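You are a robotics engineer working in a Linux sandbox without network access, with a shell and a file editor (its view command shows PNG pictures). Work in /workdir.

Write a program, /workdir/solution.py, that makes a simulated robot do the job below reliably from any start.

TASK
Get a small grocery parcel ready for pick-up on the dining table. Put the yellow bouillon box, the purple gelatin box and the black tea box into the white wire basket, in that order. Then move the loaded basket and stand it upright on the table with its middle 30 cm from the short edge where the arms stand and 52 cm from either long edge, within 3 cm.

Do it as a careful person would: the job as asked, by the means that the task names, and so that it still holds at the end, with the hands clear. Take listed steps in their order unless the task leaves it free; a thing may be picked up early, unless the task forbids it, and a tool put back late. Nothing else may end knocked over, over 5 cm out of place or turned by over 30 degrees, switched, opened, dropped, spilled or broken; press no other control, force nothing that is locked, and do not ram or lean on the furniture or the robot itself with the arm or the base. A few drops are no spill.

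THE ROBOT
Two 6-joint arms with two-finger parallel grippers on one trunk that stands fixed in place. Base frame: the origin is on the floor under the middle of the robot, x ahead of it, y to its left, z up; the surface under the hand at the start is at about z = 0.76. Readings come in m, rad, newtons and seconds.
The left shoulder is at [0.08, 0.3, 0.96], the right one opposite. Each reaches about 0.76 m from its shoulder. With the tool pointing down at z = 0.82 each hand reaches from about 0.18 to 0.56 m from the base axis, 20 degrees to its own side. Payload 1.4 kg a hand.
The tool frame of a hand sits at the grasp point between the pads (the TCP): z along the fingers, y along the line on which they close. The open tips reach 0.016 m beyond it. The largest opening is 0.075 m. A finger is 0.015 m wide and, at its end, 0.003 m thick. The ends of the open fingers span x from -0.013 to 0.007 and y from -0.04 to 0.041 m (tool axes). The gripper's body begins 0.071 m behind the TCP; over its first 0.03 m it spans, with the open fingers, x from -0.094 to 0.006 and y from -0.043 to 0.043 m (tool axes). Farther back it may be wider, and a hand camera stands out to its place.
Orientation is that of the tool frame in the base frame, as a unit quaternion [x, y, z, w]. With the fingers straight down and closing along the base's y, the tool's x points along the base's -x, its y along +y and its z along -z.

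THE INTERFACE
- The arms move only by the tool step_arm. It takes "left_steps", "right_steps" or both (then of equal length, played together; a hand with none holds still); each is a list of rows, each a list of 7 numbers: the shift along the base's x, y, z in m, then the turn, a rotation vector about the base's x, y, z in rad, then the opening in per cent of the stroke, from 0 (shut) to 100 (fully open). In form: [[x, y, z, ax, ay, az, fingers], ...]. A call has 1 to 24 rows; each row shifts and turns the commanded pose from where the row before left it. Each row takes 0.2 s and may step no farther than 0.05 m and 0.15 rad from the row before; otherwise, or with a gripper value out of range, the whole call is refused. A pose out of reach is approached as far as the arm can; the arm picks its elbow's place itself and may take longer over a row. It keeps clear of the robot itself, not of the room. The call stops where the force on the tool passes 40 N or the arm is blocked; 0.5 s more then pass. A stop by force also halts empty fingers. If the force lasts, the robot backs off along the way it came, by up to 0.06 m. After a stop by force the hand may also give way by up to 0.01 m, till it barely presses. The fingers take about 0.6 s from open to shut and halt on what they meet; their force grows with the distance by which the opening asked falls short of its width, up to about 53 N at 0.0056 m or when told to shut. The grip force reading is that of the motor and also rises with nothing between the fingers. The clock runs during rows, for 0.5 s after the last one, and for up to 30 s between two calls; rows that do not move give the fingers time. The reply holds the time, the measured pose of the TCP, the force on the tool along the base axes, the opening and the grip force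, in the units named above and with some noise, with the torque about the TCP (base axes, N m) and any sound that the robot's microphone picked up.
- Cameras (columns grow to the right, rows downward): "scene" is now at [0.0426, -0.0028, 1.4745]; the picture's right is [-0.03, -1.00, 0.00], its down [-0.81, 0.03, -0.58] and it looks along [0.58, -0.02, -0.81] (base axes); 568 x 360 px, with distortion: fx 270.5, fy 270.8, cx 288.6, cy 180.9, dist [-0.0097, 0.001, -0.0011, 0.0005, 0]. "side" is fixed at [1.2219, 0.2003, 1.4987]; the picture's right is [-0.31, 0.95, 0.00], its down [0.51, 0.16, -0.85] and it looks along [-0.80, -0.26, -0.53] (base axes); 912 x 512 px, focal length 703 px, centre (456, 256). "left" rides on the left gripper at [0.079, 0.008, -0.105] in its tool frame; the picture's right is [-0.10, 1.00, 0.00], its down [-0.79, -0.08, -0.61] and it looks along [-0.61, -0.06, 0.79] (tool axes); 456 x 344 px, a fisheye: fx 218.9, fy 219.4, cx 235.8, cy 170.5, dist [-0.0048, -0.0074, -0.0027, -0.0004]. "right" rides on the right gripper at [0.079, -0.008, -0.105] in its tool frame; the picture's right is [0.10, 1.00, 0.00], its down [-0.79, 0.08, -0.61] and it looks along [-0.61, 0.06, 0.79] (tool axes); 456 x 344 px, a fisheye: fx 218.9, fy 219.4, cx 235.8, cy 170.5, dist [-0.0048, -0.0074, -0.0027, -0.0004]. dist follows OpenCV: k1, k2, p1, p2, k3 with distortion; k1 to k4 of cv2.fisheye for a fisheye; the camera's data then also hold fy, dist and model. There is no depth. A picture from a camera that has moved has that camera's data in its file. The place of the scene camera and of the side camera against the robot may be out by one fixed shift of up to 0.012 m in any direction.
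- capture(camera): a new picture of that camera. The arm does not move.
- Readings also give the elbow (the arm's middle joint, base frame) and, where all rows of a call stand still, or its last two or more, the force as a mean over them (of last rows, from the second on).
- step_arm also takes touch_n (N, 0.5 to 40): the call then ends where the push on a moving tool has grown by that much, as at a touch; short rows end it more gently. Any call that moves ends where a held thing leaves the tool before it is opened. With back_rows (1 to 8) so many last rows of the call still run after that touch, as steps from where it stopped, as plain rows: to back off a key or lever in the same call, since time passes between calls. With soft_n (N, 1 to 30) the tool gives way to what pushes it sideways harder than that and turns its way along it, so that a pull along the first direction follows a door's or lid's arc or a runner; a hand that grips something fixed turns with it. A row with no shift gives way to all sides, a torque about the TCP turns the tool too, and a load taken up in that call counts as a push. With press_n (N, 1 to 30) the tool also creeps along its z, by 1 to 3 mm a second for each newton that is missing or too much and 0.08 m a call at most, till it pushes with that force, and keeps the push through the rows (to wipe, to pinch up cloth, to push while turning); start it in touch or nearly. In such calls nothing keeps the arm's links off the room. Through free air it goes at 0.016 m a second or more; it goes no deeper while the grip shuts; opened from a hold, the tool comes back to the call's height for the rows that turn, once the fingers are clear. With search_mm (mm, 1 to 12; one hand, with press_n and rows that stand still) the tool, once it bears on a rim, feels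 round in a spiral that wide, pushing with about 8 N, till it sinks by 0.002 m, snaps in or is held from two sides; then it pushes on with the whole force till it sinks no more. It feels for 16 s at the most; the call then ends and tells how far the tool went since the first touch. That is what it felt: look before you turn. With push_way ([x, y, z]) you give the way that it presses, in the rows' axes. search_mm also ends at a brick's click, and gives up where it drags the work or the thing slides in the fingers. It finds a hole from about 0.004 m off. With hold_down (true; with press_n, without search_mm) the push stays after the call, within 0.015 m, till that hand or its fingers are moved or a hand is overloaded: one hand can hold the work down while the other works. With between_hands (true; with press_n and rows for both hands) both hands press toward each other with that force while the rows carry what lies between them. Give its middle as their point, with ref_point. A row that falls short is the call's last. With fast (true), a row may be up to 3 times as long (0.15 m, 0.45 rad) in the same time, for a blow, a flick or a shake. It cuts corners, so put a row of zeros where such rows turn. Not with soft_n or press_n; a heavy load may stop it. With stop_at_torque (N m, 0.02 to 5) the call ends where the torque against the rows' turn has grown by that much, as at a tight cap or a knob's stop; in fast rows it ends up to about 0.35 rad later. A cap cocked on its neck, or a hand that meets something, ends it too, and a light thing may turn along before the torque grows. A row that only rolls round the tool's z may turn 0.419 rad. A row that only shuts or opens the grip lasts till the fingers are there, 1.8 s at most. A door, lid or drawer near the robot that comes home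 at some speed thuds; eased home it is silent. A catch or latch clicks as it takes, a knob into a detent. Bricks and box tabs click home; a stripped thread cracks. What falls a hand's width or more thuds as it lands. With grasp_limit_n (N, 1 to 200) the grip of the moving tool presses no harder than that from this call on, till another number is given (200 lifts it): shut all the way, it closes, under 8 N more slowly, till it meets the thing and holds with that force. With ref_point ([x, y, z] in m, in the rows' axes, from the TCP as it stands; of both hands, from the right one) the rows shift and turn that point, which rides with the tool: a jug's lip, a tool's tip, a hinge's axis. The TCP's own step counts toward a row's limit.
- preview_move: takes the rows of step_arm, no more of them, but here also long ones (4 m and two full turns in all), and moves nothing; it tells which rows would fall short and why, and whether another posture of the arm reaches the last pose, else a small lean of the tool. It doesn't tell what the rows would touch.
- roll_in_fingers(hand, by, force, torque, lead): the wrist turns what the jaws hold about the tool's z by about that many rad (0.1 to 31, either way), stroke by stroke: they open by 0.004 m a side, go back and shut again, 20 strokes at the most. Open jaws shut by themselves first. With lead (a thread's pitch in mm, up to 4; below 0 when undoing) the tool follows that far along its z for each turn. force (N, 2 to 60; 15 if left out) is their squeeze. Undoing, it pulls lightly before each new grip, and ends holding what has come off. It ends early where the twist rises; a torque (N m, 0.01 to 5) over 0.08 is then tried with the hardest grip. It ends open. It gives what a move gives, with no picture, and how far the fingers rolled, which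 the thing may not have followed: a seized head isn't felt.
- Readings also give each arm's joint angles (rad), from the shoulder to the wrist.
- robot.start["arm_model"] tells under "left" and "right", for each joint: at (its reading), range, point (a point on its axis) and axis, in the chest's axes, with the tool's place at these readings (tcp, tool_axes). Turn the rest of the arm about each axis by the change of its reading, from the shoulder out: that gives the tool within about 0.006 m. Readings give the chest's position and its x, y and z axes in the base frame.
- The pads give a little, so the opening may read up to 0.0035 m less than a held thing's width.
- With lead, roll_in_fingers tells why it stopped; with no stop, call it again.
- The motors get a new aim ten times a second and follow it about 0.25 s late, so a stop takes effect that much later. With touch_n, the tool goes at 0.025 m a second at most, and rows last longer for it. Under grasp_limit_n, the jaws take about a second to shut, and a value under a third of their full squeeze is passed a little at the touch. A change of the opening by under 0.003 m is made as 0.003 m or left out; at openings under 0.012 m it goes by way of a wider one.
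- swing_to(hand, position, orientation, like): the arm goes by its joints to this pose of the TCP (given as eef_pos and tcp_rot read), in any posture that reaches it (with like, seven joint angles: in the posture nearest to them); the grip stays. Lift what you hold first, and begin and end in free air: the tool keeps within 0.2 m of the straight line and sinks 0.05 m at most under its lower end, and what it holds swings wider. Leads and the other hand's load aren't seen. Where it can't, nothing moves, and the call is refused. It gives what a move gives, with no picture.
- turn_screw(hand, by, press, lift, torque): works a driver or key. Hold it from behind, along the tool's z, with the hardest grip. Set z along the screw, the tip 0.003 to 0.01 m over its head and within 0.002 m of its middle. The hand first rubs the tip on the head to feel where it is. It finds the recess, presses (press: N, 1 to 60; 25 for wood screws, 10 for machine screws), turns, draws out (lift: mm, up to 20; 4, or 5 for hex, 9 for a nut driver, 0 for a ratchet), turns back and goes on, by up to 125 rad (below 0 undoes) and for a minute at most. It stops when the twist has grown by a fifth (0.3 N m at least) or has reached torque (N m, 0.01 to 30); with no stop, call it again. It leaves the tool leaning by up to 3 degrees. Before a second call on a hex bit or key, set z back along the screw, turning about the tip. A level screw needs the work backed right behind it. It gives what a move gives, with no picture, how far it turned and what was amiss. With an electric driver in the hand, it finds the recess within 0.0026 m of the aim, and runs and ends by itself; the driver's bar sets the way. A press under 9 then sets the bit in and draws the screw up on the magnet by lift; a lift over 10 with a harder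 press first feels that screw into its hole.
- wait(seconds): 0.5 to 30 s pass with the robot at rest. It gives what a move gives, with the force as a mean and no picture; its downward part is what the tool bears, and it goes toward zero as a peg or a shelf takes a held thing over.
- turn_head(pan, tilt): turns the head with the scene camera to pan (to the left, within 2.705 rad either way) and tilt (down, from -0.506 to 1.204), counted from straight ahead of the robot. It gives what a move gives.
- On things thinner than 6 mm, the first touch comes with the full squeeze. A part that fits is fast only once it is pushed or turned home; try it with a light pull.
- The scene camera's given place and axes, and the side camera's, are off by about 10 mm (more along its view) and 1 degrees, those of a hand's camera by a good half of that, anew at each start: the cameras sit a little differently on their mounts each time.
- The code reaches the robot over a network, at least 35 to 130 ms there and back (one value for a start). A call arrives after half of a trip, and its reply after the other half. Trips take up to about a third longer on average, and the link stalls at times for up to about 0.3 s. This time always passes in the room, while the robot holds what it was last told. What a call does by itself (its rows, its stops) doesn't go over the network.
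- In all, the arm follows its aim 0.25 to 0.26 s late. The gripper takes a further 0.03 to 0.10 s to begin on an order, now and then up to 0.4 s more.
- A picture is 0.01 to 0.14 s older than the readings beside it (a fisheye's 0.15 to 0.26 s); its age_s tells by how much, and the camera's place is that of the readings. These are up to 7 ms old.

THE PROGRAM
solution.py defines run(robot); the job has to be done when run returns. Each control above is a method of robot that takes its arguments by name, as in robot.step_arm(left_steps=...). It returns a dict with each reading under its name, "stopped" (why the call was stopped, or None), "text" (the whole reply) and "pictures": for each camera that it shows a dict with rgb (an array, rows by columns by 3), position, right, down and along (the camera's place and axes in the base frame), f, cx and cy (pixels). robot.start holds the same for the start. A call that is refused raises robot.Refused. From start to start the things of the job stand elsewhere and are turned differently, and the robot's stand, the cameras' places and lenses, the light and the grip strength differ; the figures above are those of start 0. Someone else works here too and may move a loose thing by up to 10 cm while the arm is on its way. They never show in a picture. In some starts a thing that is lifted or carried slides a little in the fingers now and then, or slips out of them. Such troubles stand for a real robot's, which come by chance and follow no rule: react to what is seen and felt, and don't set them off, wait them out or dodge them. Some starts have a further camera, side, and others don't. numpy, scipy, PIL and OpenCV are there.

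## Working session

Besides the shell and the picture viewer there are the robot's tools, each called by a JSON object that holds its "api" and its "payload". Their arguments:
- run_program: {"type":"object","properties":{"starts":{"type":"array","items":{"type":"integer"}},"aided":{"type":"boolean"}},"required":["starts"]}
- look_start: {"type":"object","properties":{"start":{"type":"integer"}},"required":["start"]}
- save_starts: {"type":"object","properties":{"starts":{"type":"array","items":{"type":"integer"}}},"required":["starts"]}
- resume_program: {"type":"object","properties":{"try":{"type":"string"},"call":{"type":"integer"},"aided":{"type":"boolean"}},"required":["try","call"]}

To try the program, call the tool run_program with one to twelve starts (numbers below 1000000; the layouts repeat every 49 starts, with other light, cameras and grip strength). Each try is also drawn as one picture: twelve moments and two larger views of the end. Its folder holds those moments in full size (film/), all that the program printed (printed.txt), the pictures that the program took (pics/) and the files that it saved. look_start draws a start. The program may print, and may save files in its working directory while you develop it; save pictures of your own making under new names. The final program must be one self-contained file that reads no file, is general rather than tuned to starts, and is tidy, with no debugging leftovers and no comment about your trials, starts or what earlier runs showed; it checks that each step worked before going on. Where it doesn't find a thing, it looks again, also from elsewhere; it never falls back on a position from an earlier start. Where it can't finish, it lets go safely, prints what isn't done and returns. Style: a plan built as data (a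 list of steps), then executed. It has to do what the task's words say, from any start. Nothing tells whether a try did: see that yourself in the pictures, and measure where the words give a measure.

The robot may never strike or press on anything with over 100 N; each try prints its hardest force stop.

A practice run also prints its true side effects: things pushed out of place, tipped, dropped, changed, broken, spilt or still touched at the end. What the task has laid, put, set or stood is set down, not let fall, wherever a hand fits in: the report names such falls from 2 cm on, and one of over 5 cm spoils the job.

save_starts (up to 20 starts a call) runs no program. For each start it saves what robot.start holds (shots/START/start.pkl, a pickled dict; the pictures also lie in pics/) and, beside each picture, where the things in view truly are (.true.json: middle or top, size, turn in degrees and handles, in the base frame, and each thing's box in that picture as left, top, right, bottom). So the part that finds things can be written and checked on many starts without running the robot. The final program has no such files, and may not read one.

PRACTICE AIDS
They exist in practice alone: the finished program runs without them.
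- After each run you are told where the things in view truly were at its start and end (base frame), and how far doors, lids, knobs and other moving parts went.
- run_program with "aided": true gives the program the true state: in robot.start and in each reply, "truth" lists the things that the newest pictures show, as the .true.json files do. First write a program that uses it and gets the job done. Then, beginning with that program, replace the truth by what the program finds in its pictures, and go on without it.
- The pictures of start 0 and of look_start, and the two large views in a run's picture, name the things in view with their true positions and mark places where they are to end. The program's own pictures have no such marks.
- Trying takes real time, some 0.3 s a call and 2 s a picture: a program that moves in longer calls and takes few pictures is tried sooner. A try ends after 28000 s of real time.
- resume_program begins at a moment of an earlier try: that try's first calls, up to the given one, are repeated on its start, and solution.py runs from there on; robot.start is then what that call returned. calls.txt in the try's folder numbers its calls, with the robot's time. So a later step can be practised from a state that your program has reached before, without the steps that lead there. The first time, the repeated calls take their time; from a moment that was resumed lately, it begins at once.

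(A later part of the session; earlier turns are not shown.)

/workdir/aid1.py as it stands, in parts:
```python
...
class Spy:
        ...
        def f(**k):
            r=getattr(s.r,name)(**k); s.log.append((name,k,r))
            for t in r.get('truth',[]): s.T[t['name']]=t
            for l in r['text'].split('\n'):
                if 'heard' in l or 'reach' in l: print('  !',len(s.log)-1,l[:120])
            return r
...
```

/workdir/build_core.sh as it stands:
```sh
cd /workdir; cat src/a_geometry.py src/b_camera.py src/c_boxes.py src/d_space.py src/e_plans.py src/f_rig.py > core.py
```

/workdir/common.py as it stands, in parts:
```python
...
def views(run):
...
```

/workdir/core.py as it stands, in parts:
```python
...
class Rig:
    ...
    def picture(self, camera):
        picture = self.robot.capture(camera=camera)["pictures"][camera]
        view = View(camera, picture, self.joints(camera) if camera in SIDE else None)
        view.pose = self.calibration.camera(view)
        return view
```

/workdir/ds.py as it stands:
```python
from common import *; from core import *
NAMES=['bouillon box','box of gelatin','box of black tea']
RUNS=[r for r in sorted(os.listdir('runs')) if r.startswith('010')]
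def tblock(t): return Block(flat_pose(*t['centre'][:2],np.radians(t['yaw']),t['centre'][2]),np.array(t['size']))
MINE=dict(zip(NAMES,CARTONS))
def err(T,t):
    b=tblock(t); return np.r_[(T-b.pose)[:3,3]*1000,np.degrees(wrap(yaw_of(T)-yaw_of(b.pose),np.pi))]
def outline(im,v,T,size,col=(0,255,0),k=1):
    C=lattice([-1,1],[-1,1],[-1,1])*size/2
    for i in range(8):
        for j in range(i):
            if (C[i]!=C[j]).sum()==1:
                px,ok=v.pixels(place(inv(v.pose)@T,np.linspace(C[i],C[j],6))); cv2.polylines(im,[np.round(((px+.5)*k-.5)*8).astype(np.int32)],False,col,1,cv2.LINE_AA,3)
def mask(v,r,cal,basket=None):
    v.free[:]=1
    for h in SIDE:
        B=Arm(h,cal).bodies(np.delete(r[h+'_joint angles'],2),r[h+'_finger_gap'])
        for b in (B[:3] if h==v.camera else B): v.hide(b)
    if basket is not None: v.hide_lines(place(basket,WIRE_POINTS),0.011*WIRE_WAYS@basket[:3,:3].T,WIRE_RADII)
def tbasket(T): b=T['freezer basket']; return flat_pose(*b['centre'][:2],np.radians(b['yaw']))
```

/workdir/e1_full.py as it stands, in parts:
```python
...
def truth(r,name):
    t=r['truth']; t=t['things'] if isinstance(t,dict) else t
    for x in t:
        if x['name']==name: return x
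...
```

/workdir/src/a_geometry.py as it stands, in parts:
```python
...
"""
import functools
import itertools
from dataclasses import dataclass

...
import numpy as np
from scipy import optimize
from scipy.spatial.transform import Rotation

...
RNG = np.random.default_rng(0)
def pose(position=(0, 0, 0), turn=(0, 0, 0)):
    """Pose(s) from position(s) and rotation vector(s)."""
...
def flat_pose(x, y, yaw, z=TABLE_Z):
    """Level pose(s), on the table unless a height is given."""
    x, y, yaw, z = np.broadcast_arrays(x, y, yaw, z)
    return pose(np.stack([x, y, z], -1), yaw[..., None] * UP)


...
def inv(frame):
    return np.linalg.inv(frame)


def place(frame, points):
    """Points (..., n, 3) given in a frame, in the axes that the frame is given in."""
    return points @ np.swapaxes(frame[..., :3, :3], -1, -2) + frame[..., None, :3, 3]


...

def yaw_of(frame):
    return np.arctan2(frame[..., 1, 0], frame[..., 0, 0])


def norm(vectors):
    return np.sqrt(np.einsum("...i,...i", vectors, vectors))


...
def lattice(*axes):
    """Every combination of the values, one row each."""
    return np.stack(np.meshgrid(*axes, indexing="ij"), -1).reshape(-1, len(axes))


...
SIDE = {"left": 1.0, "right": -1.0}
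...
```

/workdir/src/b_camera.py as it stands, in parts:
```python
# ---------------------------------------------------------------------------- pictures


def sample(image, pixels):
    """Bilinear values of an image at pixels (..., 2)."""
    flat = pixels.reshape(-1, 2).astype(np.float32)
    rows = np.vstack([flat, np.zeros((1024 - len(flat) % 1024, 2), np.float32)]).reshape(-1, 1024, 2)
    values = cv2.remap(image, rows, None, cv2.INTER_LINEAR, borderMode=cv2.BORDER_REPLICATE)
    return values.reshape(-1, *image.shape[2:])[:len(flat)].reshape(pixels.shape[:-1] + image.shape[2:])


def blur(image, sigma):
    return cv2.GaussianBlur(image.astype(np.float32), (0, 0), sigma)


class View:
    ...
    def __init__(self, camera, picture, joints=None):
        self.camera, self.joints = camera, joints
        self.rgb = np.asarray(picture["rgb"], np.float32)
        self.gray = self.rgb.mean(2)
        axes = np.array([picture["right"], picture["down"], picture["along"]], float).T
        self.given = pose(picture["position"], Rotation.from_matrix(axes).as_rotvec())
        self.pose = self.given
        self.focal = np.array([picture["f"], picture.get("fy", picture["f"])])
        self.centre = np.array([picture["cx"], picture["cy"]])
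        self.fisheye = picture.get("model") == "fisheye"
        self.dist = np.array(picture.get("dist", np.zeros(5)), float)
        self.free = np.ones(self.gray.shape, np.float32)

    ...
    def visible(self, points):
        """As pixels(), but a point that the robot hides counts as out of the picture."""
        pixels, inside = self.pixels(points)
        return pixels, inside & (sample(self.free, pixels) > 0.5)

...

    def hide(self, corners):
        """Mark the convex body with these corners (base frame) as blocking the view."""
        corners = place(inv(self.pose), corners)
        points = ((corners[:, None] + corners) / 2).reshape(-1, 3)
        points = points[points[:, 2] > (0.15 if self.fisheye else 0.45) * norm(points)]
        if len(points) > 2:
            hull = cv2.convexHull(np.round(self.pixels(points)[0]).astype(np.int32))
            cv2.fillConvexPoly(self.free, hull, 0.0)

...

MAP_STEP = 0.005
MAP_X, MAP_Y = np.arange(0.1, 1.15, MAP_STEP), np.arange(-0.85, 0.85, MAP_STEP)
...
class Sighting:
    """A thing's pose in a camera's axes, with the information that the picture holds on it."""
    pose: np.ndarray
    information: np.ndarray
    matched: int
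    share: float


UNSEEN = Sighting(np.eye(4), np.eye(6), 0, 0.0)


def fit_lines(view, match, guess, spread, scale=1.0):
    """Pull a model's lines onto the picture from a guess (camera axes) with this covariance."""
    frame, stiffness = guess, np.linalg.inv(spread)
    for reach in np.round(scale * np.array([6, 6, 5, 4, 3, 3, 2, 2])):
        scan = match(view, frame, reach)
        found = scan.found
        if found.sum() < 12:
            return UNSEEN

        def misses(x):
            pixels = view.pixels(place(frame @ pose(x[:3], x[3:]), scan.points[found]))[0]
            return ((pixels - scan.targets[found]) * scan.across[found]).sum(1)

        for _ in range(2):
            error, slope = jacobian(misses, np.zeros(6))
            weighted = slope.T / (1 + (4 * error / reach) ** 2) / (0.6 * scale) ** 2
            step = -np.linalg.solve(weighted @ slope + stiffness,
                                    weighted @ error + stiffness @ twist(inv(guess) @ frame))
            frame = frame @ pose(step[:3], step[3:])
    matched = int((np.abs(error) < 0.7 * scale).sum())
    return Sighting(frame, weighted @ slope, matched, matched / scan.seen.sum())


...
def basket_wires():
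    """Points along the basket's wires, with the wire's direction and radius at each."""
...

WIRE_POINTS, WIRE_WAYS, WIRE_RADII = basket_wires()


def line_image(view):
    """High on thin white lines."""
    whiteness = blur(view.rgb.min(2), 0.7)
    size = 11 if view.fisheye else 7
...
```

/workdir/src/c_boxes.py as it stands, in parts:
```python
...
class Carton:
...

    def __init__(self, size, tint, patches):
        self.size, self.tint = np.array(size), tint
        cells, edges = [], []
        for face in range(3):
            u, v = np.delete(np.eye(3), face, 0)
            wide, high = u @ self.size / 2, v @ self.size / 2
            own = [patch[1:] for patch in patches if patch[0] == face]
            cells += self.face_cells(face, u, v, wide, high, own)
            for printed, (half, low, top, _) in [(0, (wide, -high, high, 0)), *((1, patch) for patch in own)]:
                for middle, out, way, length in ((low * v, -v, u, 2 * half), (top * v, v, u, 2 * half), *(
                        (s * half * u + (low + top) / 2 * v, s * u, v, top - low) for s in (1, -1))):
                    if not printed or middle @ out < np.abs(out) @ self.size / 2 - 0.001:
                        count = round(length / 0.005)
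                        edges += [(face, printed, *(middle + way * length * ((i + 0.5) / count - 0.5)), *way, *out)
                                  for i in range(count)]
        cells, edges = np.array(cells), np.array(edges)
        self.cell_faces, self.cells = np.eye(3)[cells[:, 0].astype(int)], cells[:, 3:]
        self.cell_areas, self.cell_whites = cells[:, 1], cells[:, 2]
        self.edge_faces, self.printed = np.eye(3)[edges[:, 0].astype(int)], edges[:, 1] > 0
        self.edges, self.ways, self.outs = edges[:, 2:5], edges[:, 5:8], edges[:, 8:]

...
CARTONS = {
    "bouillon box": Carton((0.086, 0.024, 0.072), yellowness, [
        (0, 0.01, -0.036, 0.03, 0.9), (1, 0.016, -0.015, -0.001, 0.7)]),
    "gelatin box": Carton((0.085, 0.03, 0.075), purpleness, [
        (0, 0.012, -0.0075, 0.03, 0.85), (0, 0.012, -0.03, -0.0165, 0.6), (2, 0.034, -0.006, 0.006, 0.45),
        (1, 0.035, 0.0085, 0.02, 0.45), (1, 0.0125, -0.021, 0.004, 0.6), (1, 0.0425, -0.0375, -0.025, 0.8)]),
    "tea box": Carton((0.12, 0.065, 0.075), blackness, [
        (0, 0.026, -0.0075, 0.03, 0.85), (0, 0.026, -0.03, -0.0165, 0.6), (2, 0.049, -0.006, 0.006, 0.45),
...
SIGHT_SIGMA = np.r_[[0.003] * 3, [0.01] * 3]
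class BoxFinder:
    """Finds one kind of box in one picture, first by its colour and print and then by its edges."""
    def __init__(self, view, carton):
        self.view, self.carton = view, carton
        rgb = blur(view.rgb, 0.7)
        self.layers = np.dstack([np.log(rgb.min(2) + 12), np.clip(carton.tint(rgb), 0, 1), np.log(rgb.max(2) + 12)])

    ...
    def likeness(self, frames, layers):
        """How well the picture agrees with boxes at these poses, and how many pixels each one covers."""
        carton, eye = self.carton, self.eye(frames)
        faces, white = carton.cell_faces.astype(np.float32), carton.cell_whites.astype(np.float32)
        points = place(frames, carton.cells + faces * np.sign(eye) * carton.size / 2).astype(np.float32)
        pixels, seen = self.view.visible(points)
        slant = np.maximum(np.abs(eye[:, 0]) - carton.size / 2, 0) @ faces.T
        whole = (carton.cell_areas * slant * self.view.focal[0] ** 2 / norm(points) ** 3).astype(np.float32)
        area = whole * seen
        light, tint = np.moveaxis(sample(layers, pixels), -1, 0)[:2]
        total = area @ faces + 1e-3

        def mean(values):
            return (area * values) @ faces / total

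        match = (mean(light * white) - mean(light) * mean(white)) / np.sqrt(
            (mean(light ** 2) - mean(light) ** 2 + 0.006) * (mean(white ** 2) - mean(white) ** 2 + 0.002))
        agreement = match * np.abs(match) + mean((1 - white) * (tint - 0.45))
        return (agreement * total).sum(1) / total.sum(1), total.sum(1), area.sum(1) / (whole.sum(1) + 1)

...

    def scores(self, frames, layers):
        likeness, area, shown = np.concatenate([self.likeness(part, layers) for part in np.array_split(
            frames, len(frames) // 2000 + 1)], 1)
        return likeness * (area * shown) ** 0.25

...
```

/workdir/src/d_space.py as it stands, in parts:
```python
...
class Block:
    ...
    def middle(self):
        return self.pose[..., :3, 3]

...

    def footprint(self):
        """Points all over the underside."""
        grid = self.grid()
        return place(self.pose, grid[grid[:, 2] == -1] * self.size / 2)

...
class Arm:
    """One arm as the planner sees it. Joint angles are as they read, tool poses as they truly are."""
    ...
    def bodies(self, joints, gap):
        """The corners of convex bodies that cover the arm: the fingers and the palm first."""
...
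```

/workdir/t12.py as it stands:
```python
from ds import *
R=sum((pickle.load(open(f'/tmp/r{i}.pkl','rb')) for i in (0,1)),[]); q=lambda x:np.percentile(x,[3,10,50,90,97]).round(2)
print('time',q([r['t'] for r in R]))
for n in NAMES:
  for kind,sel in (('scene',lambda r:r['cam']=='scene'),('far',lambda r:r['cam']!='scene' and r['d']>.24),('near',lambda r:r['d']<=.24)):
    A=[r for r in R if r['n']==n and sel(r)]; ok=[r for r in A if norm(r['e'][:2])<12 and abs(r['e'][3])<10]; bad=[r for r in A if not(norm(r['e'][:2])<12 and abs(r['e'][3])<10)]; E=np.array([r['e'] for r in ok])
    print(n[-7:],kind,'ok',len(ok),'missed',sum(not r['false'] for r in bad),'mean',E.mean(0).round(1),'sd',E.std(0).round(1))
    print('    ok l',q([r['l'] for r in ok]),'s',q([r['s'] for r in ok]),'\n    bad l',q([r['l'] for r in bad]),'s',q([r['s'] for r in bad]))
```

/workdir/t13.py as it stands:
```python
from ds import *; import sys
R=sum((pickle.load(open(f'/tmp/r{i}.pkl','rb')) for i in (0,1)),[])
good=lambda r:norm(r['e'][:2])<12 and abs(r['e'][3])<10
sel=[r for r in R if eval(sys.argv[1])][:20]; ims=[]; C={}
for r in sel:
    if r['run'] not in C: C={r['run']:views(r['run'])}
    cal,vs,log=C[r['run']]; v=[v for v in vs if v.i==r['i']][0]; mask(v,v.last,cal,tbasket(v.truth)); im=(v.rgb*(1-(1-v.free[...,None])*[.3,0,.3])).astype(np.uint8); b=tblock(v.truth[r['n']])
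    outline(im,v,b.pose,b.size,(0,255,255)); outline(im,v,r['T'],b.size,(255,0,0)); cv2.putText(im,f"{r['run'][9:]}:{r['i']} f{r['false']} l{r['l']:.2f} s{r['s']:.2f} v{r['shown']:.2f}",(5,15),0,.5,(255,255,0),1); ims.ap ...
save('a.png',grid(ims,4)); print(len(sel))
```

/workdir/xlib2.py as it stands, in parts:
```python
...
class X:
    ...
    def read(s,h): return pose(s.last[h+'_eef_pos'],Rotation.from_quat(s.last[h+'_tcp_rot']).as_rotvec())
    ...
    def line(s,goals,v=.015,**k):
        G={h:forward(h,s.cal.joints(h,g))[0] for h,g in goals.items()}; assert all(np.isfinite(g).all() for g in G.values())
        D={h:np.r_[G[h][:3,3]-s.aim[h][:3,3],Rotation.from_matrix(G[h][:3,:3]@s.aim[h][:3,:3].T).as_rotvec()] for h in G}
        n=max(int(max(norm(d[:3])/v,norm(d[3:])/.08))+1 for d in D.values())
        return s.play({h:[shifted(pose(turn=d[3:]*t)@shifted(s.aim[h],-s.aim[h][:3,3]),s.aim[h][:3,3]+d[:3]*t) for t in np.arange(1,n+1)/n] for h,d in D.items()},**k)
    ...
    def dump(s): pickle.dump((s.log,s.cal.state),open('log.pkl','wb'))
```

View /workdir/v/a.png

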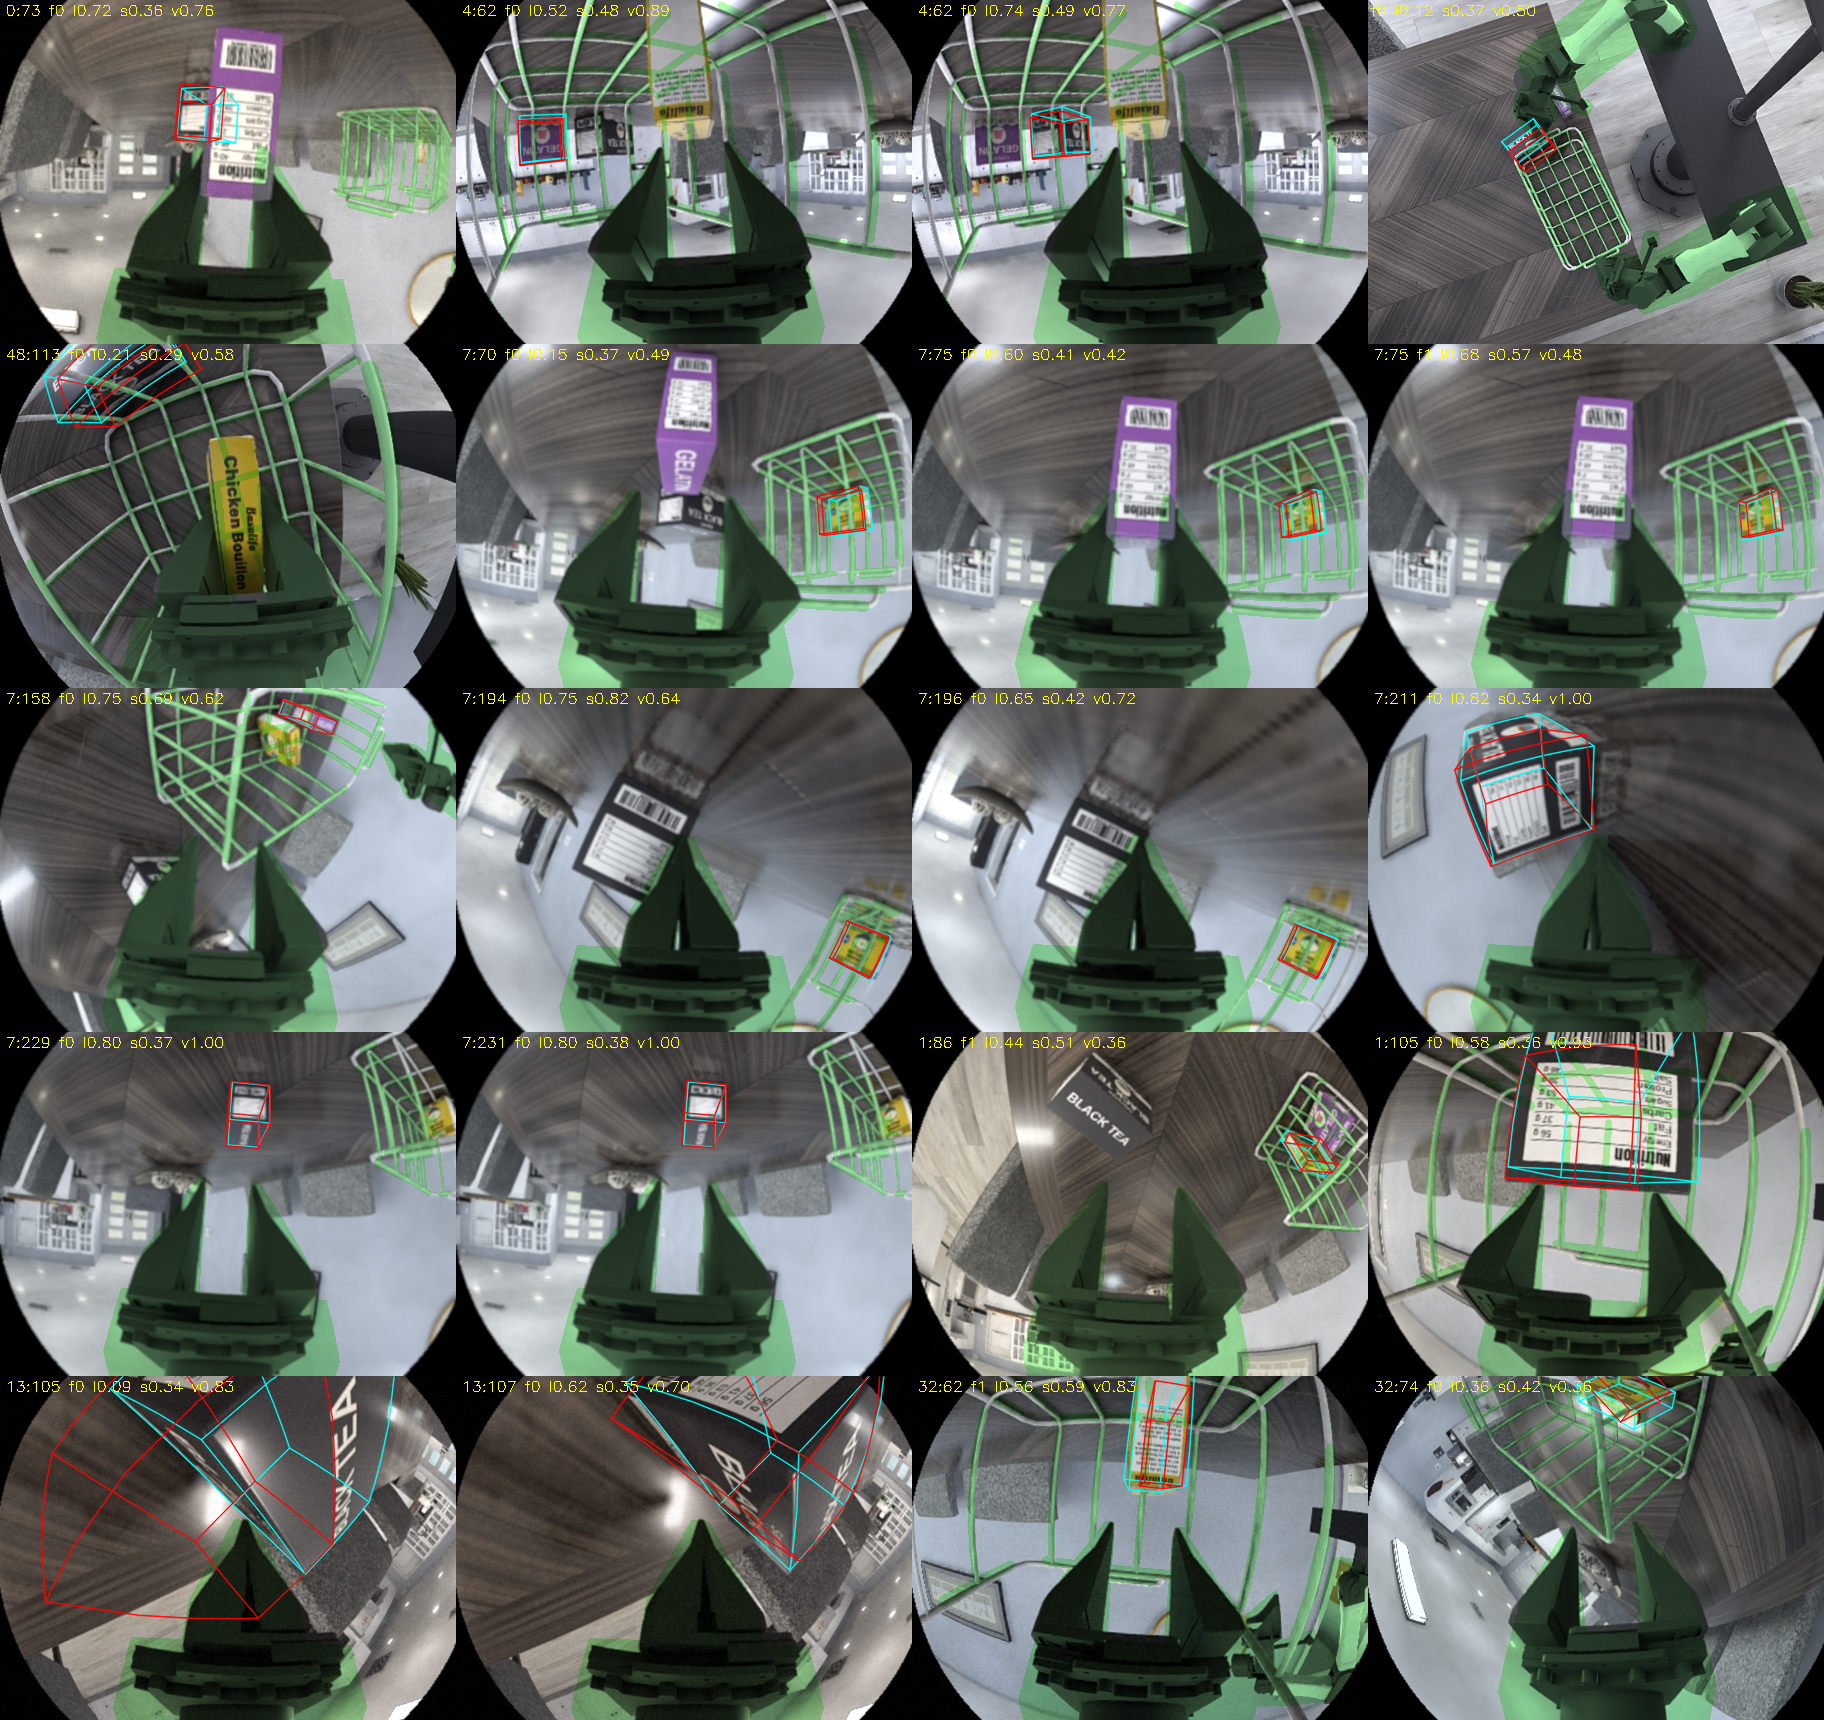

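```bash
cd /workdir; python3 - <<'E'
s=open('src/b_camera.py').read()
s=s.replace("self.free = np.ones(self.gray.shape, np.float32)","self.depth = np.full(self.gray.shape, FAR, np.float32)")
s=s.replace('''but a point that the robot hides counts''','''but a point behind something known counts''').replace("(sample(self.free, pixels) > 0.5)","(sample(self.depth, pixels, cv2.INTER_NEAREST) > norm(points))")
s=s.replace('''def sample(image, pixels):
    """Bilinear values''','''FAR = 9.0


def sample(image, pixels, blend=cv2.INTER_LINEAR):
    """Values''').replace("None, cv2.INTER_LINEAR, borderMode","None, blend, borderMode").replace("pictures\n\n\nFAR","pictures\n\nFAR")
a=s.index('    def hide(self'); b=s.index('MAP_STEP = ')
s=s[:a]+'''    def behind(self, bodies=(), rods=()):
        """The same view, blocked by convex bodies (corners) and by rods (start, end, radius) in the base frame."""
        view, to_camera = copy.copy(self), inv(self.pose)
        view.depth = np.full_like(self.depth, FAR)
        if len(rods):
            ends = place(to_camera, rods[:, :6].reshape(-1, 2, 3))
            pixels, inside = self.pixels(ends)
            distances = np.where(inside.all(1), norm(ends[:, 0]), 0)
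            for i in np.argsort(-distances)[:np.count_nonzero(distances)]:
                cv2.line(view.depth, *np.round(8 * pixels[i]).astype(int), distances[i],
                         int(2 * rods[i, 6] * self.focal[0] / distances[i] + 2), shift=3)
        for corners in bodies:
            corners = place(to_camera, corners)
            points = ((corners[:, None] + corners) / 2).reshape(-1, 3)
            points = points[points[:, 2] > (0.15 if self.fisheye else 0.45) * norm(points)]
            if len(points) > 2:
                hull = cv2.convexHull(np.round(self.pixels(points)[0]).astype(np.int32))
                body = cv2.fillConvexPoly(np.full_like(self.depth, FAR), hull, np.percentile(norm(points), 20))
                view.depth = np.minimum(view.depth, body)
        view.depth = np.minimum(view.depth, self.depth)
        return view


'''+s[b:]
s=s.replace('''def fit_lines(view, match, guess, spread, scale=1.0):
    """Pull a model's lines onto the picture from a guess (camera axes) with this covariance."""
    frame, stiffness = guess, np.linalg.inv(spread)''','''def fit_lines(view, match, guess, spread, scale=1.0, start=None):
    """Pull a model's lines onto the picture; its pose (camera axes) is a guess with this covariance."""
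    frame, stiffness = guess if start is None else start, np.linalg.inv(spread)''')
s=s.replace('''WIRE_POINTS, WIRE_WAYS, WIRE_RADII = basket_wires()
''','''WIRE_POINTS, WIRE_WAYS, WIRE_RADII = basket_wires()


def wire_rods(basket):
    return np.c_[(*(place(basket, WIRE_POINTS + s * WIRE_WAYS) for s in (-0.011, 0.011)), WIRE_RADII)]
''')
s=s.replace('''    share: float
''','''    share: float
    likeness: float = 0.0
    shown: float = 0.0
''')
open('src/b_camera.py','w').write(s)
s=open('src/a_geometry.py').read().replace("import functools\nimport itertools\n","import copy\nimport functools\n").replace("from scipy import optimize\n","")
open('src/a_geometry.py','w').write(s)
s=open('src/c_boxes.py').read()
a=s.index('    def scores(')
s=s[:a]+'''    def candidates(self, frames, sigma, count):
        """A few distinct poses near any of these (camera axes), at which the box looks most like the picture."""
        for fineness in (1, 0.6, 0.35):
            layers = self.blurred(frames, 0.005 * fineness)
            likeness, shown = np.hstack([self.likeness(part, layers)
                                         for part in np.array_split(frames, len(frames) // 2000 + 1)])
            scores, best = likeness * np.sqrt(shown), []
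            while len(best) < 6 * count * fineness and np.isfinite(scores.max()):
                best.append(frames[scores.argmax()])
                scores[norm(frames[:, :3, 3] - best[-1][:3, 3]) < 0.008] = -np.inf
            frames = scattered(np.array(best), fineness * np.minimum(sigma, [0.006] * 3 + [0.14] * 3), 120)
        return best[:count]

    def blurred(self, frames, length):
        return blur(self.layers, length * self.view.focal[0] / np.median(norm(frames[:, :3, 3])) + 0.2)

    def fit(self, guess, sigma, start):
        scale = max(0.0012 * self.view.focal[0] / norm(start[:3, 3]), 0.7)
        fit = fit_lines(self.view, self.match, guess, np.diag(sigma + SIGHT_SIGMA) ** 2, scale, start)
        likeness, shown = np.ravel(self.likeness(fit.pose[None], self.blurred(start[None], 0.002)))
        return replace(fit, likeness=likeness * self.carton.leniency, shown=shown)

    def shows(self, expected):
        """The share of a box at this pose (base frame) that would be in sight."""
        return self.likeness((inv(self.view.pose) @ expected)[None], self.layers)[1][0]

    def track(self, expected, sigma):
        """The box about a pose (base frame) that is uncertain by sigma in the box's own axes."""
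        guess = inv(self.view.pose) @ expected
        starts = [guess, *self.candidates(scattered(guess, 1.5 * sigma, 500), sigma, 2)]
        return max((self.fit(guess, sigma, start) for start in starts), key=merit)

    def search(self, guesses, sigma):
        """The box near any of many poses (base frame)."""
        frames = inv(self.view.pose) @ guesses
        frames = frames[self.view.visible(frames[:, :3, 3])[1]]
        starts = self.candidates(frames, sigma, 6) if len(frames) else []
        return max((self.fit(start, sigma, start) for start in starts), key=merit, default=UNSEEN)


def merit(sighting):
    """How sure it is that a sighting is of the box."""
    return sighting.likeness * sighting.share * min(sighting.shown / 0.5, sighting.matched / 30, 1)

'''
s=s.replace("/ total.sum(1), total.sum(1), area.sum(1)","/ total.sum(1), area.sum(1)").replace("and how many pixels each one covers","and the share of each that is in sight")
s=s.replace("def __init__(self, size, tint, patches):\n        self.size, self.tint = np.array(size), tint","def __init__(self, size, tint, leniency, patches):\n        self.size, self.tint, self.leniency = np.array(size), tint, leniency")
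s=s.replace("yellowness, [","yellowness, 1.25, [").replace("purpleness, [","purpleness, 0.9, [").replace("blackness, [","blackness, 1.3, [")
open('src/c_boxes.py','w').write(s)
s=open('src/a_geometry.py').read().replace("import dataclass","import dataclass, replace")
s=s.replace('''def yaw_of(''','''def scattered(frames, sigma, count):
    """So many random poses about each of these, with a spread of six numbers in its own axes."""
    draws = RNG.normal(size=(count, 1, 6)) * sigma
    return (frames @ pose(draws[..., :3], draws[..., 3:])).reshape(-1, 4, 4)


def yaw_of(''')
open('src/a_geometry.py','w').write(s)
s=open('src/d_space.py').read().replace('''    def footprint(''','''    def corners(self):
        return place(self.pose, lattice(*[(-0.5, 0.5)] * 3) * self.size)

    def footprint(''')
open('src/d_space.py','w').write(s)
s=open('ds.py').read(); a=s.index('def mask'); b=s.index('def tbasket')
s=s[:a]+'''def mask(v,r,cal,basket=None,others=()):
    B=[b for h in SIDE for b in Arm(h,cal).bodies(np.delete(r[h+'_joint angles'],2),r[h+'_finger_gap'])[:3 if h==v.camera else None]]
    return v.behind(B+[o.corners() for o in others],() if basket is None else wire_rods(basket))
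'''+s[b:]
open('ds.py','w').write(s)
E
sh build_core.sh
cat > t11.py <<'E'
from ds import *; import time,sys
rng=np.random.default_rng(1); R=[]
for run in RUNS[int(sys.argv[1])::2]:
    cal,vs,log=views(run); cnt=0
    for v0 in vs:
        if v0.i<37 or 'freezer basket' not in v0.truth or rng.random()<(0 if v0.camera in SIDE else .5): continue
        for n in NAMES:
            t=v0.truth.get(n)
            if not t or t.get('tilt',0)>1 or t['centre'][2]>.806: continue
            b=tblock(t); d=norm(b.middle-v0.pose[:3,3]); near=d<.24
            if v0.camera in SIDE and (d>.45 or not near and v0.pose[2,3]-b.middle[2]<.4*d): continue
            v=mask(v0,v0.last,cal,tbasket(v0.truth),[tblock(v0.truth[m]) for m in NAMES if m!=n and m in v0.truth])
            c=CARTONS[MINE[n]]; F=BoxFinder(v,c); S=np.array([.006,.006,0,0,0,.035] if near else [.01,.01,0,0,0,.15])
            if F.shows(b.pose)<.3: continue
            for false in (0,1):
                a=rng.uniform(0,6.3); off=rng.uniform(.03,.1) if false else 0
                g=b.pose@flat_pose(*(rng.normal(size=2)*S[0]/2+off*np.array([np.cos(a),np.sin(a)])),rng.normal()*(.3 if false else S[5]/2),0)
                t0=time.time(); f=F.track(g,S)
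                R.append(dict(run=run,i=v.i,cam=v.camera,n=n,false=false,d=d,e=err(v.pose@f.pose,t),l=f.likeness,s=f.share,q=merit(f),shown=f.shown,m=f.matched,t=time.time()-t0,T=v.pose@f.pose))
pickle.dump(R,open(f'/tmp/r{sys.argv[1]}.pkl','wb'))
E
sed -i "s/^    print('    ok l.*/    print('      ok',q([r['q'] for r in ok]),'bad',np.sort([r['q'] for r in bad])[-7:].round(2),len(bad))/" t12.py
sed -i 's/mask(v,v.last,cal,tbasket(v.truth)); im=(v.rgb\*(1-(1-v.free\[...,None\])/v=mask(v,v.last,cal,tbasket(v.truth)); im=(v.rgb*(1-(v.depth[...,None]<r["d"])/' t13.py
(OMP_NUM_THREADS=1 timeout 550 python3 t11.py 0 & OMP_NUM_THREADS=1 timeout 550 python3 t11.py 1; wait); python3 t12.py;  python3 t13.py "not good(r) and r['q']>.27 or not r['false'] and r['q']<.2"
```

```text
time [0.07 0.08 0.09 0.12 0.14]
lon box scene ok 107 missed 0 mean [0.8 0.2 0.8 0.1] sd [1.6 2.1 1.  1.3]
      ok [0.25 0.28 0.36 0.44 0.49] bad [nan nan nan nan nan nan nan] 27
lon box far ok 79 missed 3 mean [-0.4 -0.6 -0.8  0.2] sd [2.5 3.1 2.8 1.6]
      ok [0.09 0.2  0.37 0.49 0.5 ] bad [nan nan nan nan nan nan nan] 35
lon box near ok 59 missed 0 mean [ 1.   0.4 -1.2  0.4] sd [2.2 3.9 2.2 1.3]
      ok [0.16 0.33 0.45 0.63 0.67] bad [nan nan nan nan nan nan nan] 31
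gelatin scene ok 116 missed 0 mean [ 0.5 -0.8  1.3  0.4] sd [1.7 1.8 1.  1.8]
      ok [0.28 0.31 0.39 0.55 0.62] bad [0.09  nan  nan  nan  nan  nan  nan] 18
gelatin far ok 66 missed 1 mean [-0.8 -1.4  2.1  0.6] sd [2.7 3.5 3.1 0.9]
      ok [0.17 0.19 0.38 0.54 0.65] bad [nan nan nan nan nan nan nan] 24
gelatin near ok 30 missed 0 mean [ 0.1 -0.5  1.   0. ] sd [1.8 2.8 2.2 0.8]
      ok [0.37 0.4  0.55 0.7  0.72] bad [0.11 0.16 0.24 0.24  nan  nan  nan] 22
ack tea scene ok 90 missed 2 mean [ 1.5 -0.4 -0.2  0.6] sd [2.4 2.6 1.2 0.9]
      ok [0.19 0.22 0.34 0.5  0.54] bad [0.19 0.19 0.2  0.21 0.22 0.22 0.24] 56
ack tea far ok 131 missed 5 mean [0.5 0.8 0.1 0.4] sd [4.1 3.  3.2 0.9]
      ok [0.15 0.22 0.39 0.52 0.54] bad [0.08 0.08 0.08 0.17 0.38 0.39 0.4 ] 57
ack tea near ok 87 missed 3 mean [ 1.7 -0.7 -0.3  0.3] sd [2.7 3.  2.6 2. ]
      ok [0.2  0.31 0.49 0.8  0.93] bad [0.33 0.34 0.37 0.37 0.39 0.65 0.67] 61
20/workdir/core.py:623: RuntimeWarning: invalid value encountered in divide
  whole = (carton.cell_areas * slant * self.view.focal[0] ** 2 / norm(points) ** 3).astype(np.float32)
/workdir/core.py:623: RuntimeWarning: invalid value encountered in divide
  whole = (carton.cell_areas * slant * self.view.focal[0] ** 2 / norm(points) ** 3).astype(np.float32)
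```

View /workdir/v/a.png

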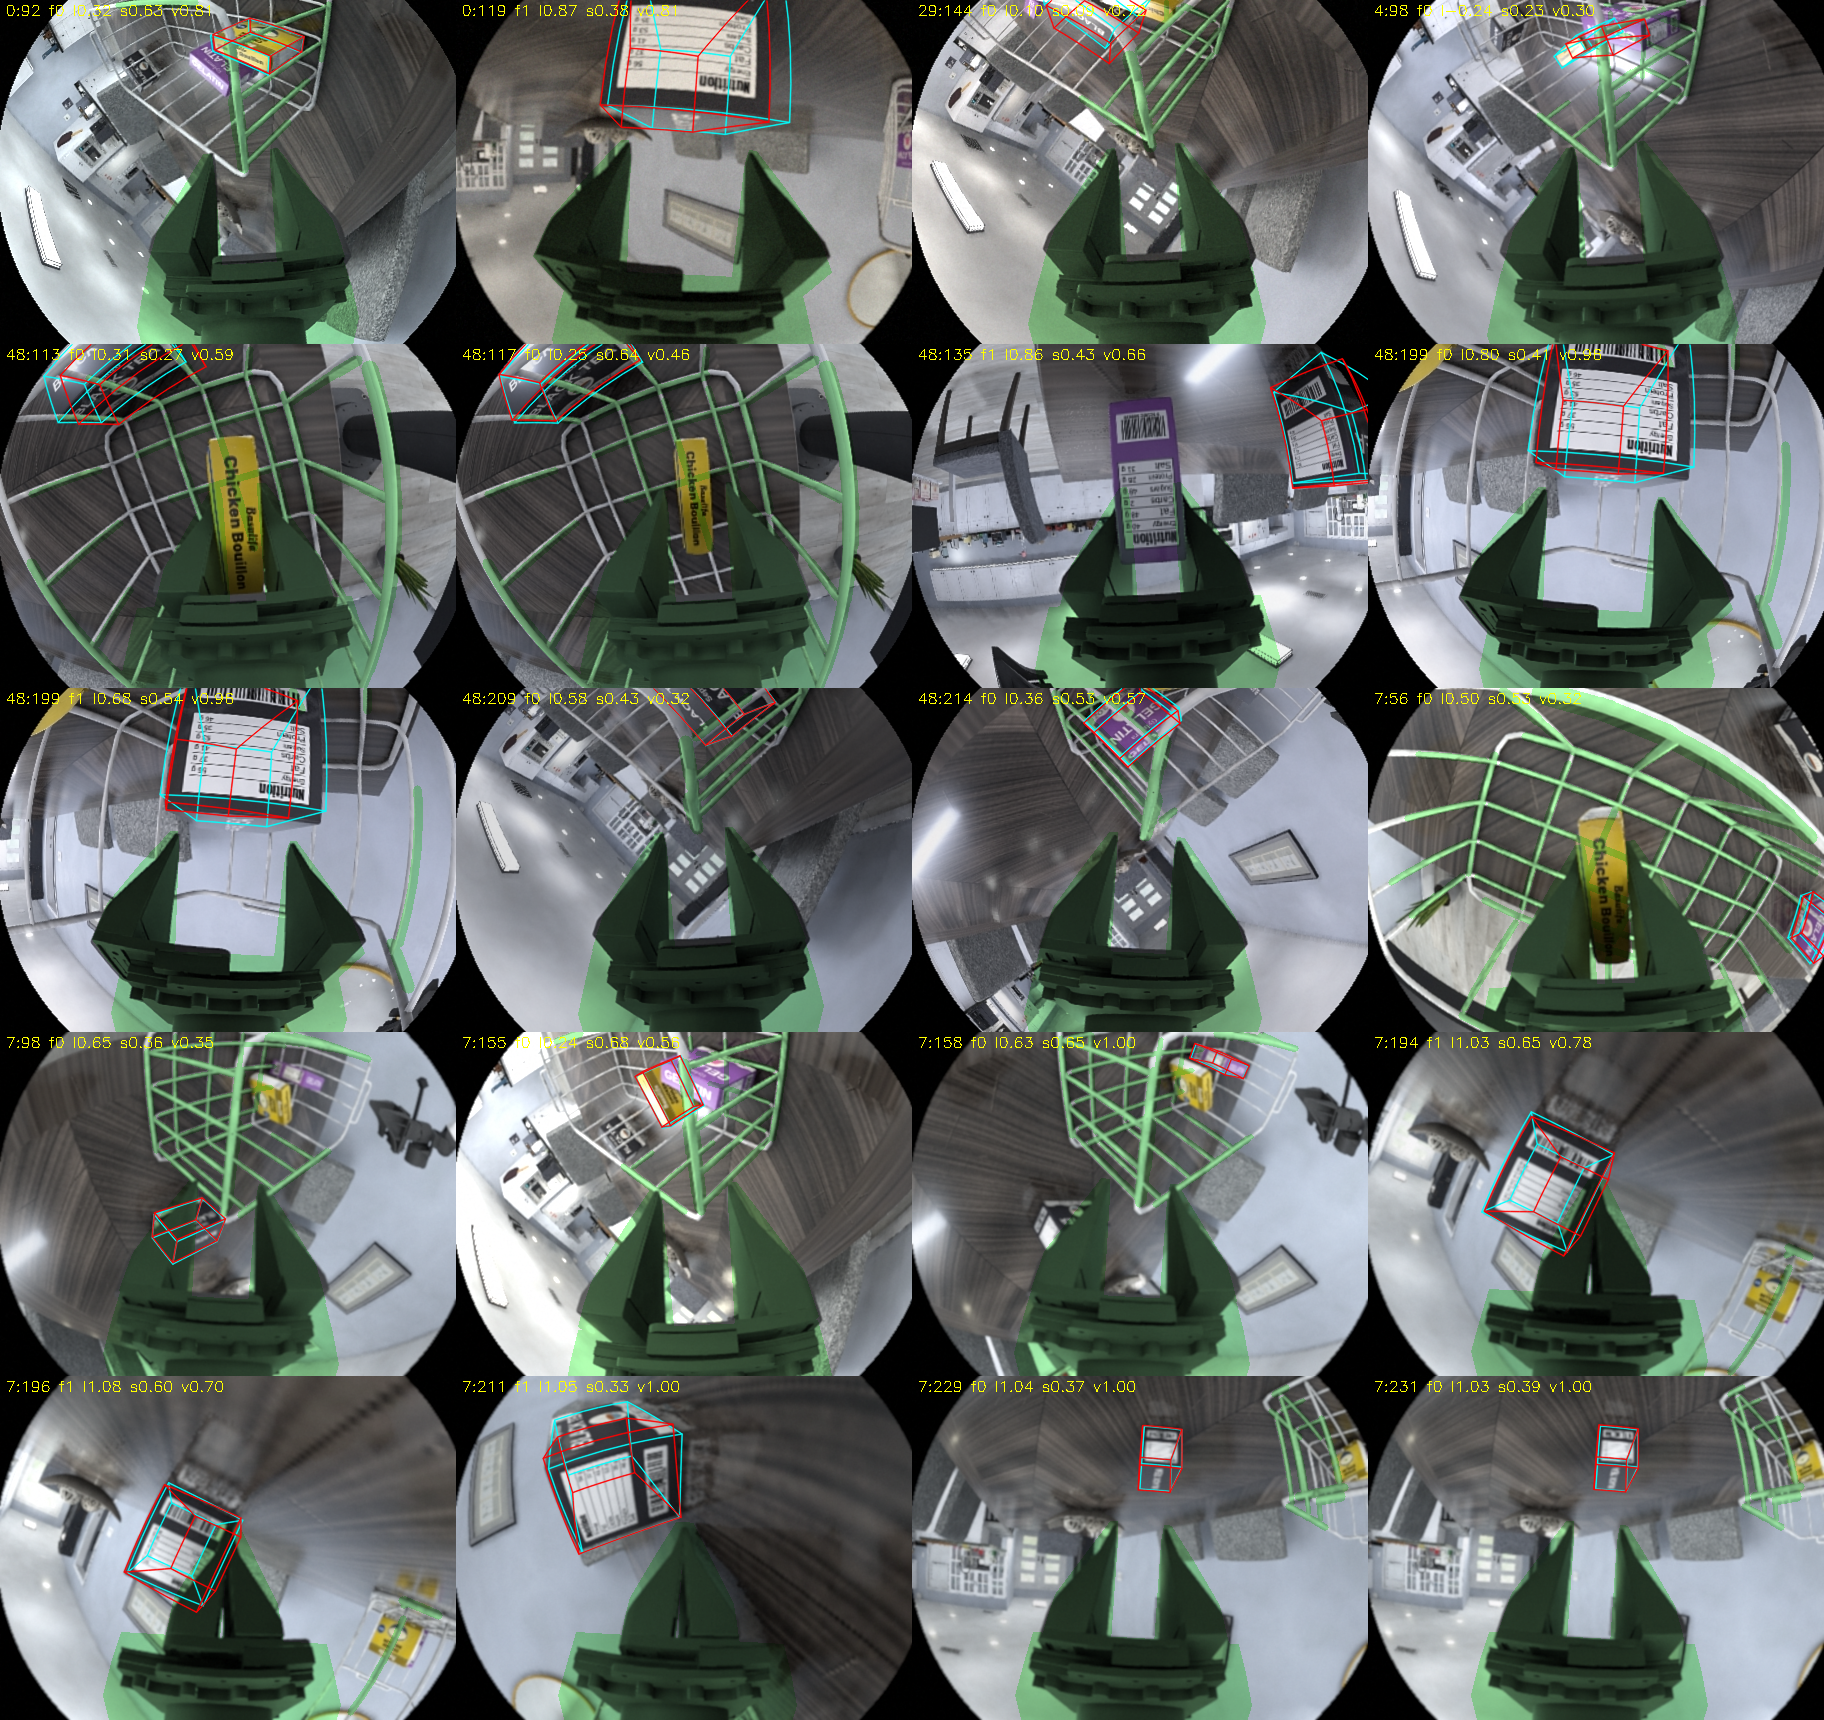

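```bash
cd /workdir; sed -i 's/^UNSEEN = Sighting(np.eye(4)/UNSEEN = Sighting(pose(FAR * UP)/' src/b_camera.py; sh build_core.sh; cat t5.py; cat > t14.py <<'E'
from ds import *
for run in RUNS:
    cal,vs,log=views(run); out=run[9:]
    for v0 in vs:
        h=v0.camera
        if h not in SIDE or v0.last[h+'_grip_force']<8: continue
        tool=cal.tool(h,v0.joints)
        for n in NAMES:
            t=v0.truth.get(n)
            if not t or t['centre'][2]<.82 or t.get('tilt',0)>3 or norm(np.array(t['centre'])-tool[:3,3])>.06: continue
            b=tblock(t); f=BoxFinder(mask(v0,v0.last,cal),CARTONS[MINE[n]]).track(b.pose,np.array([.006,.004,.006,.02,.05,.03])); T=v0.pose@f.pose
            G=inv(T)@tool; G0=inv(b.pose)@tool; sg=np.sign(G[1,1])
            out+=f" | {h[0]}{n[-3:]} y{1000*G[1,3]*sg:.1f} ({1000*G0[1,3]*sg:.1f}) dx{1000*(G-G0)[0,3]*sg:.0f} dz{1000*(G-G0)[2,3]:.0f} q{merit(f):.1f}"
    print(out)
E
python3 t14.py
```

```text
from common import *; from core import *
D=pickle.load(open('fing.pkl','rb'))
ZI=np.array([.01,-.01,-.03]); ZO=np.array([.01,0,-.01,-.02,-.03,-.04])
def model(p):
    P=[];Wy=[];S=[]
    for s in (1,-1):
        for Z,Y,X,sg in ((ZI,p[:3],lambda z:-.008+(z-.016)*.9,-1),(ZO,p[3:],lambda z:.006+0*z,1)):
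            z=np.linspace(Z[0]-.001,Z[-1]+.001,14); f=lambda z:np.c_[X(z),s*(.0375+np.interp(-z,-Z,Y)),z]
            P.append(f(z)); Wy.append(f(z-.0005)); S+=[s*sg]*14
    return np.vstack(P),np.vstack(Wy),np.array(S)
p=np.array([0,.0005,.001,.004,.006,.008,.011,.015,.02]); X=np.array([d[3] for d in D]); N=len(p)
for reach in (7,7,5,4,3,3):
    P,Q,S=model(p); M=[]
    for (v,g,m,x0,C),x in zip(D,X):
        cam=inv(m@pose(x[:3],x[3:])); uv=v.pixels(place(cam,P))[0]; t=v.pixels(place(cam,Q))[0]-uv; t/=norm(t)[:,None]; n=t[:,::-1]*[1,-1]*S[:,None]
        o=np.arange(-reach,reach+.1,.25); at=uv[:,None]+n[:,None]*o[:,None]; d=sample(g,at+n[:,None])-sample(g,at-n[:,None]); i=d.argmax(1)
        M.append((uv+n*o[i,None],n,d.max(1)>12))
    def res(z):
        P=model(z[:N])[0]; o=[]
        for (v,g,m,x0,C),x,(uv,n,ok) in zip(D,z[N:].reshape(-1,6),M):
            o+=[((v.pixels(place(inv(m@pose(x[:3],x[3:])),P))[0]-uv)*n).sum(1)[ok]/.4,np.linalg.cholesky(np.linalg.inv(C)).T@(x-x0)]
        return np.concatenate(o)
    o=optimize.least_squares(res,np.r_[p,X.ravel()],loss='soft_l1',x_scale=.003,max_nfev=12); p=o.x[:N]; X=o.x[N:].reshape(-1,6); print(reach,np.median(abs(o.fun))*.4,len(o.fun),p*1000)
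for d,x in zip(D,X): print(((x-d[3])[:3]*1000).round(1),np.degrees((x-d[3])[3:]).round(2),'| final',(x[:3]*1000).round(1),np.degrees(x[3:]).round(2))
0 | lbox y-0.5 (2.3) dx-2 dz3 q0.5 | lbox y1.3 (-1.1) dx3 dz22 q0.5 | rtin y-0.3 (-2.1) dx-1 dz3 q0.7 | rtin y0.1 (0.1) dx-7 dz-1 q0.7 | rtea y0.6 (-5.1) dx-8 dz0 q0.7 | rtea y-1.5 (-1.1) dx-3 dz2 q0.7 | rtea y-2.4 (-1.3) dx-4 dz5 q0.6 | rtea y-2.6 (-1.9) dx-1 dz5 q0.5
1 | lbox y0.9 (-0.9) dx-5 dz1 q0.7 | lbox y-0.1 (3.1) dx-8 dz3 q0.7 | rtin y-0.5 (-2.5) dx-1 dz-2 q0.4 | rtea y-0.7 (-3.5) dx-0 dz1 q0.6 | rtea y0.3 (-1.2) dx-3 dz-5 q0.6
12 | lbox y-1.0 (2.7) dx-6 dz-1 q0.6 | lbox y0.3 (-1.8) dx-5 dz1 q0.5 | rtin y1.4 (3.3) dx-2 dz0 q0.3 | rtea y3.8 (1.3) dx-3 dz4 q0.7
13 | lbox y-0.4 (-0.3) dx-0 dz2 q0.4 | lbox y5.3 (-0.5) dx5 dz25 q0.3 | rtin y-4.0 (-0.4) dx2 dz31 q0.3 | rtin y-0.2 (-0.6) dx3 dz3 q0.4 | rtea y-0.5 (0.8) dx-3 dz-2 q0.7 | rtea y-0.1 (-2.2) dx-3 dz-1 q0.7
29 | lbox y0.4 (-1.3) dx-2 dz4 q0.6 | lbox y1.6 (-1.0) dx-6 dz18 q0.5 | lbox y1.3 (1.8) dx0 dz3 q0.5 | rtin y1.6 (0.2) dx-1 dz-1 q0.3 | rtin y-0.2 (-0.9) dx2 dz-1 q0.4 | rtea y1.7 (-0.2) dx-3 dz-4 q0.7 | rtea y0.4 (-0.1) dx-5 dz-4 q0.6
32 | rbox y0.4 (-0.2) dx-6 dz-30 q0.3 | rbox y1.9 (1.4) dx-4 dz-2 q0.5 | ltin y-0.5 (-0.4) dx-5 dz-3 q0.6 | ltin y0.0 (1.3) dx1 dz2 q0.7 | ltea y-0.0 (-2.5) dx-4 dz-1 q0.6
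4 | lbox y-0.4 (1.8) dx-5 dz3 q0.5 | lbox y-0.2 (-3.9) dx-6 dz0 q0.5 | rtin y1.5 (-1.0) dx-1 dz-0 q0.7 | rtin y0.3 (-1.4) dx0 dz-2 q0.7 | rtea y0.1 (-2.3) dx-4 dz0 q0.7 | rtea y-0.5 (-0.7) dx-4 dz-0 q0.6
41 | rbox y1.3 (3.7) dx-8 dz-6 q0.6 | rbox y-0.2 (0.8) dx-5 dz-1 q0.6 | rtin y-0.4 (1.7) dx-1 dz-1 q0.3 | rtin y0.9 (0.6) dx-3 dz-1 q0.4
48 | lbox y0.5 (-0.9) dx-3 dz3 q0.5 | lbox y0.7 (-1.1) dx-3 dz3 q0.5 | lbox y-0.4 (-1.9) dx1 dz16 q0.5 | ltin y-0.5 (0.4) dx-6 dz-4 q0.6 | ltin y-0.6 (2.8) dx-3 dz-1 q0.6 | rtea y0.4 (-2.0) dx-6 dz0 q0.7 | rtea y1.6 (1.3) dx-6 dz-4 q0.8
6 | rbox y-0.6 (-1.1) dx-4 dz-3 q0.5 | rbox y-0.8 (-2.1) dx-6 dz2 q0.5 | rtin y-0.9 (-2.4) dx-1 dz1 q0.5 | rtin y-0.2 (-1.4) dx-2 dz3 q0.5 | rtea y-0.9 (1.1) dx-4 dz-1 q0.6 | rtea y-1.9 (1.4) dx-3 dz-4 q0.5
7 | lbox y0.9 (1.5) dx-1 dz10 q0.5 | rtin y0.4 (-0.9) dx-1 dz1 q0.6 | rtin y-0.9 (-1.6) dx-2 dz-2 q0.6
9 | lbox y2.2 (0.7) dx1 dz2 q0.5 | lbox y2.9 (-0.2) dx-3 dz-3 q0.4 | rtin y1.0 (1.6) dx1 dz0 q0.6 | rtin y0.4 (-0.1) dx-1 dz-2 q0.6 | ltea y0.8 (4.5) dx-5 dz-3 q0.7 | ltea y0.8 (-0.2) dx-5 dz-4 q0.6 | ltea y1.6 (-0.4) dx-5 dz-2 q0.6 | ltea y1.5 (2.0) dx-2 dz2 q0.7
```

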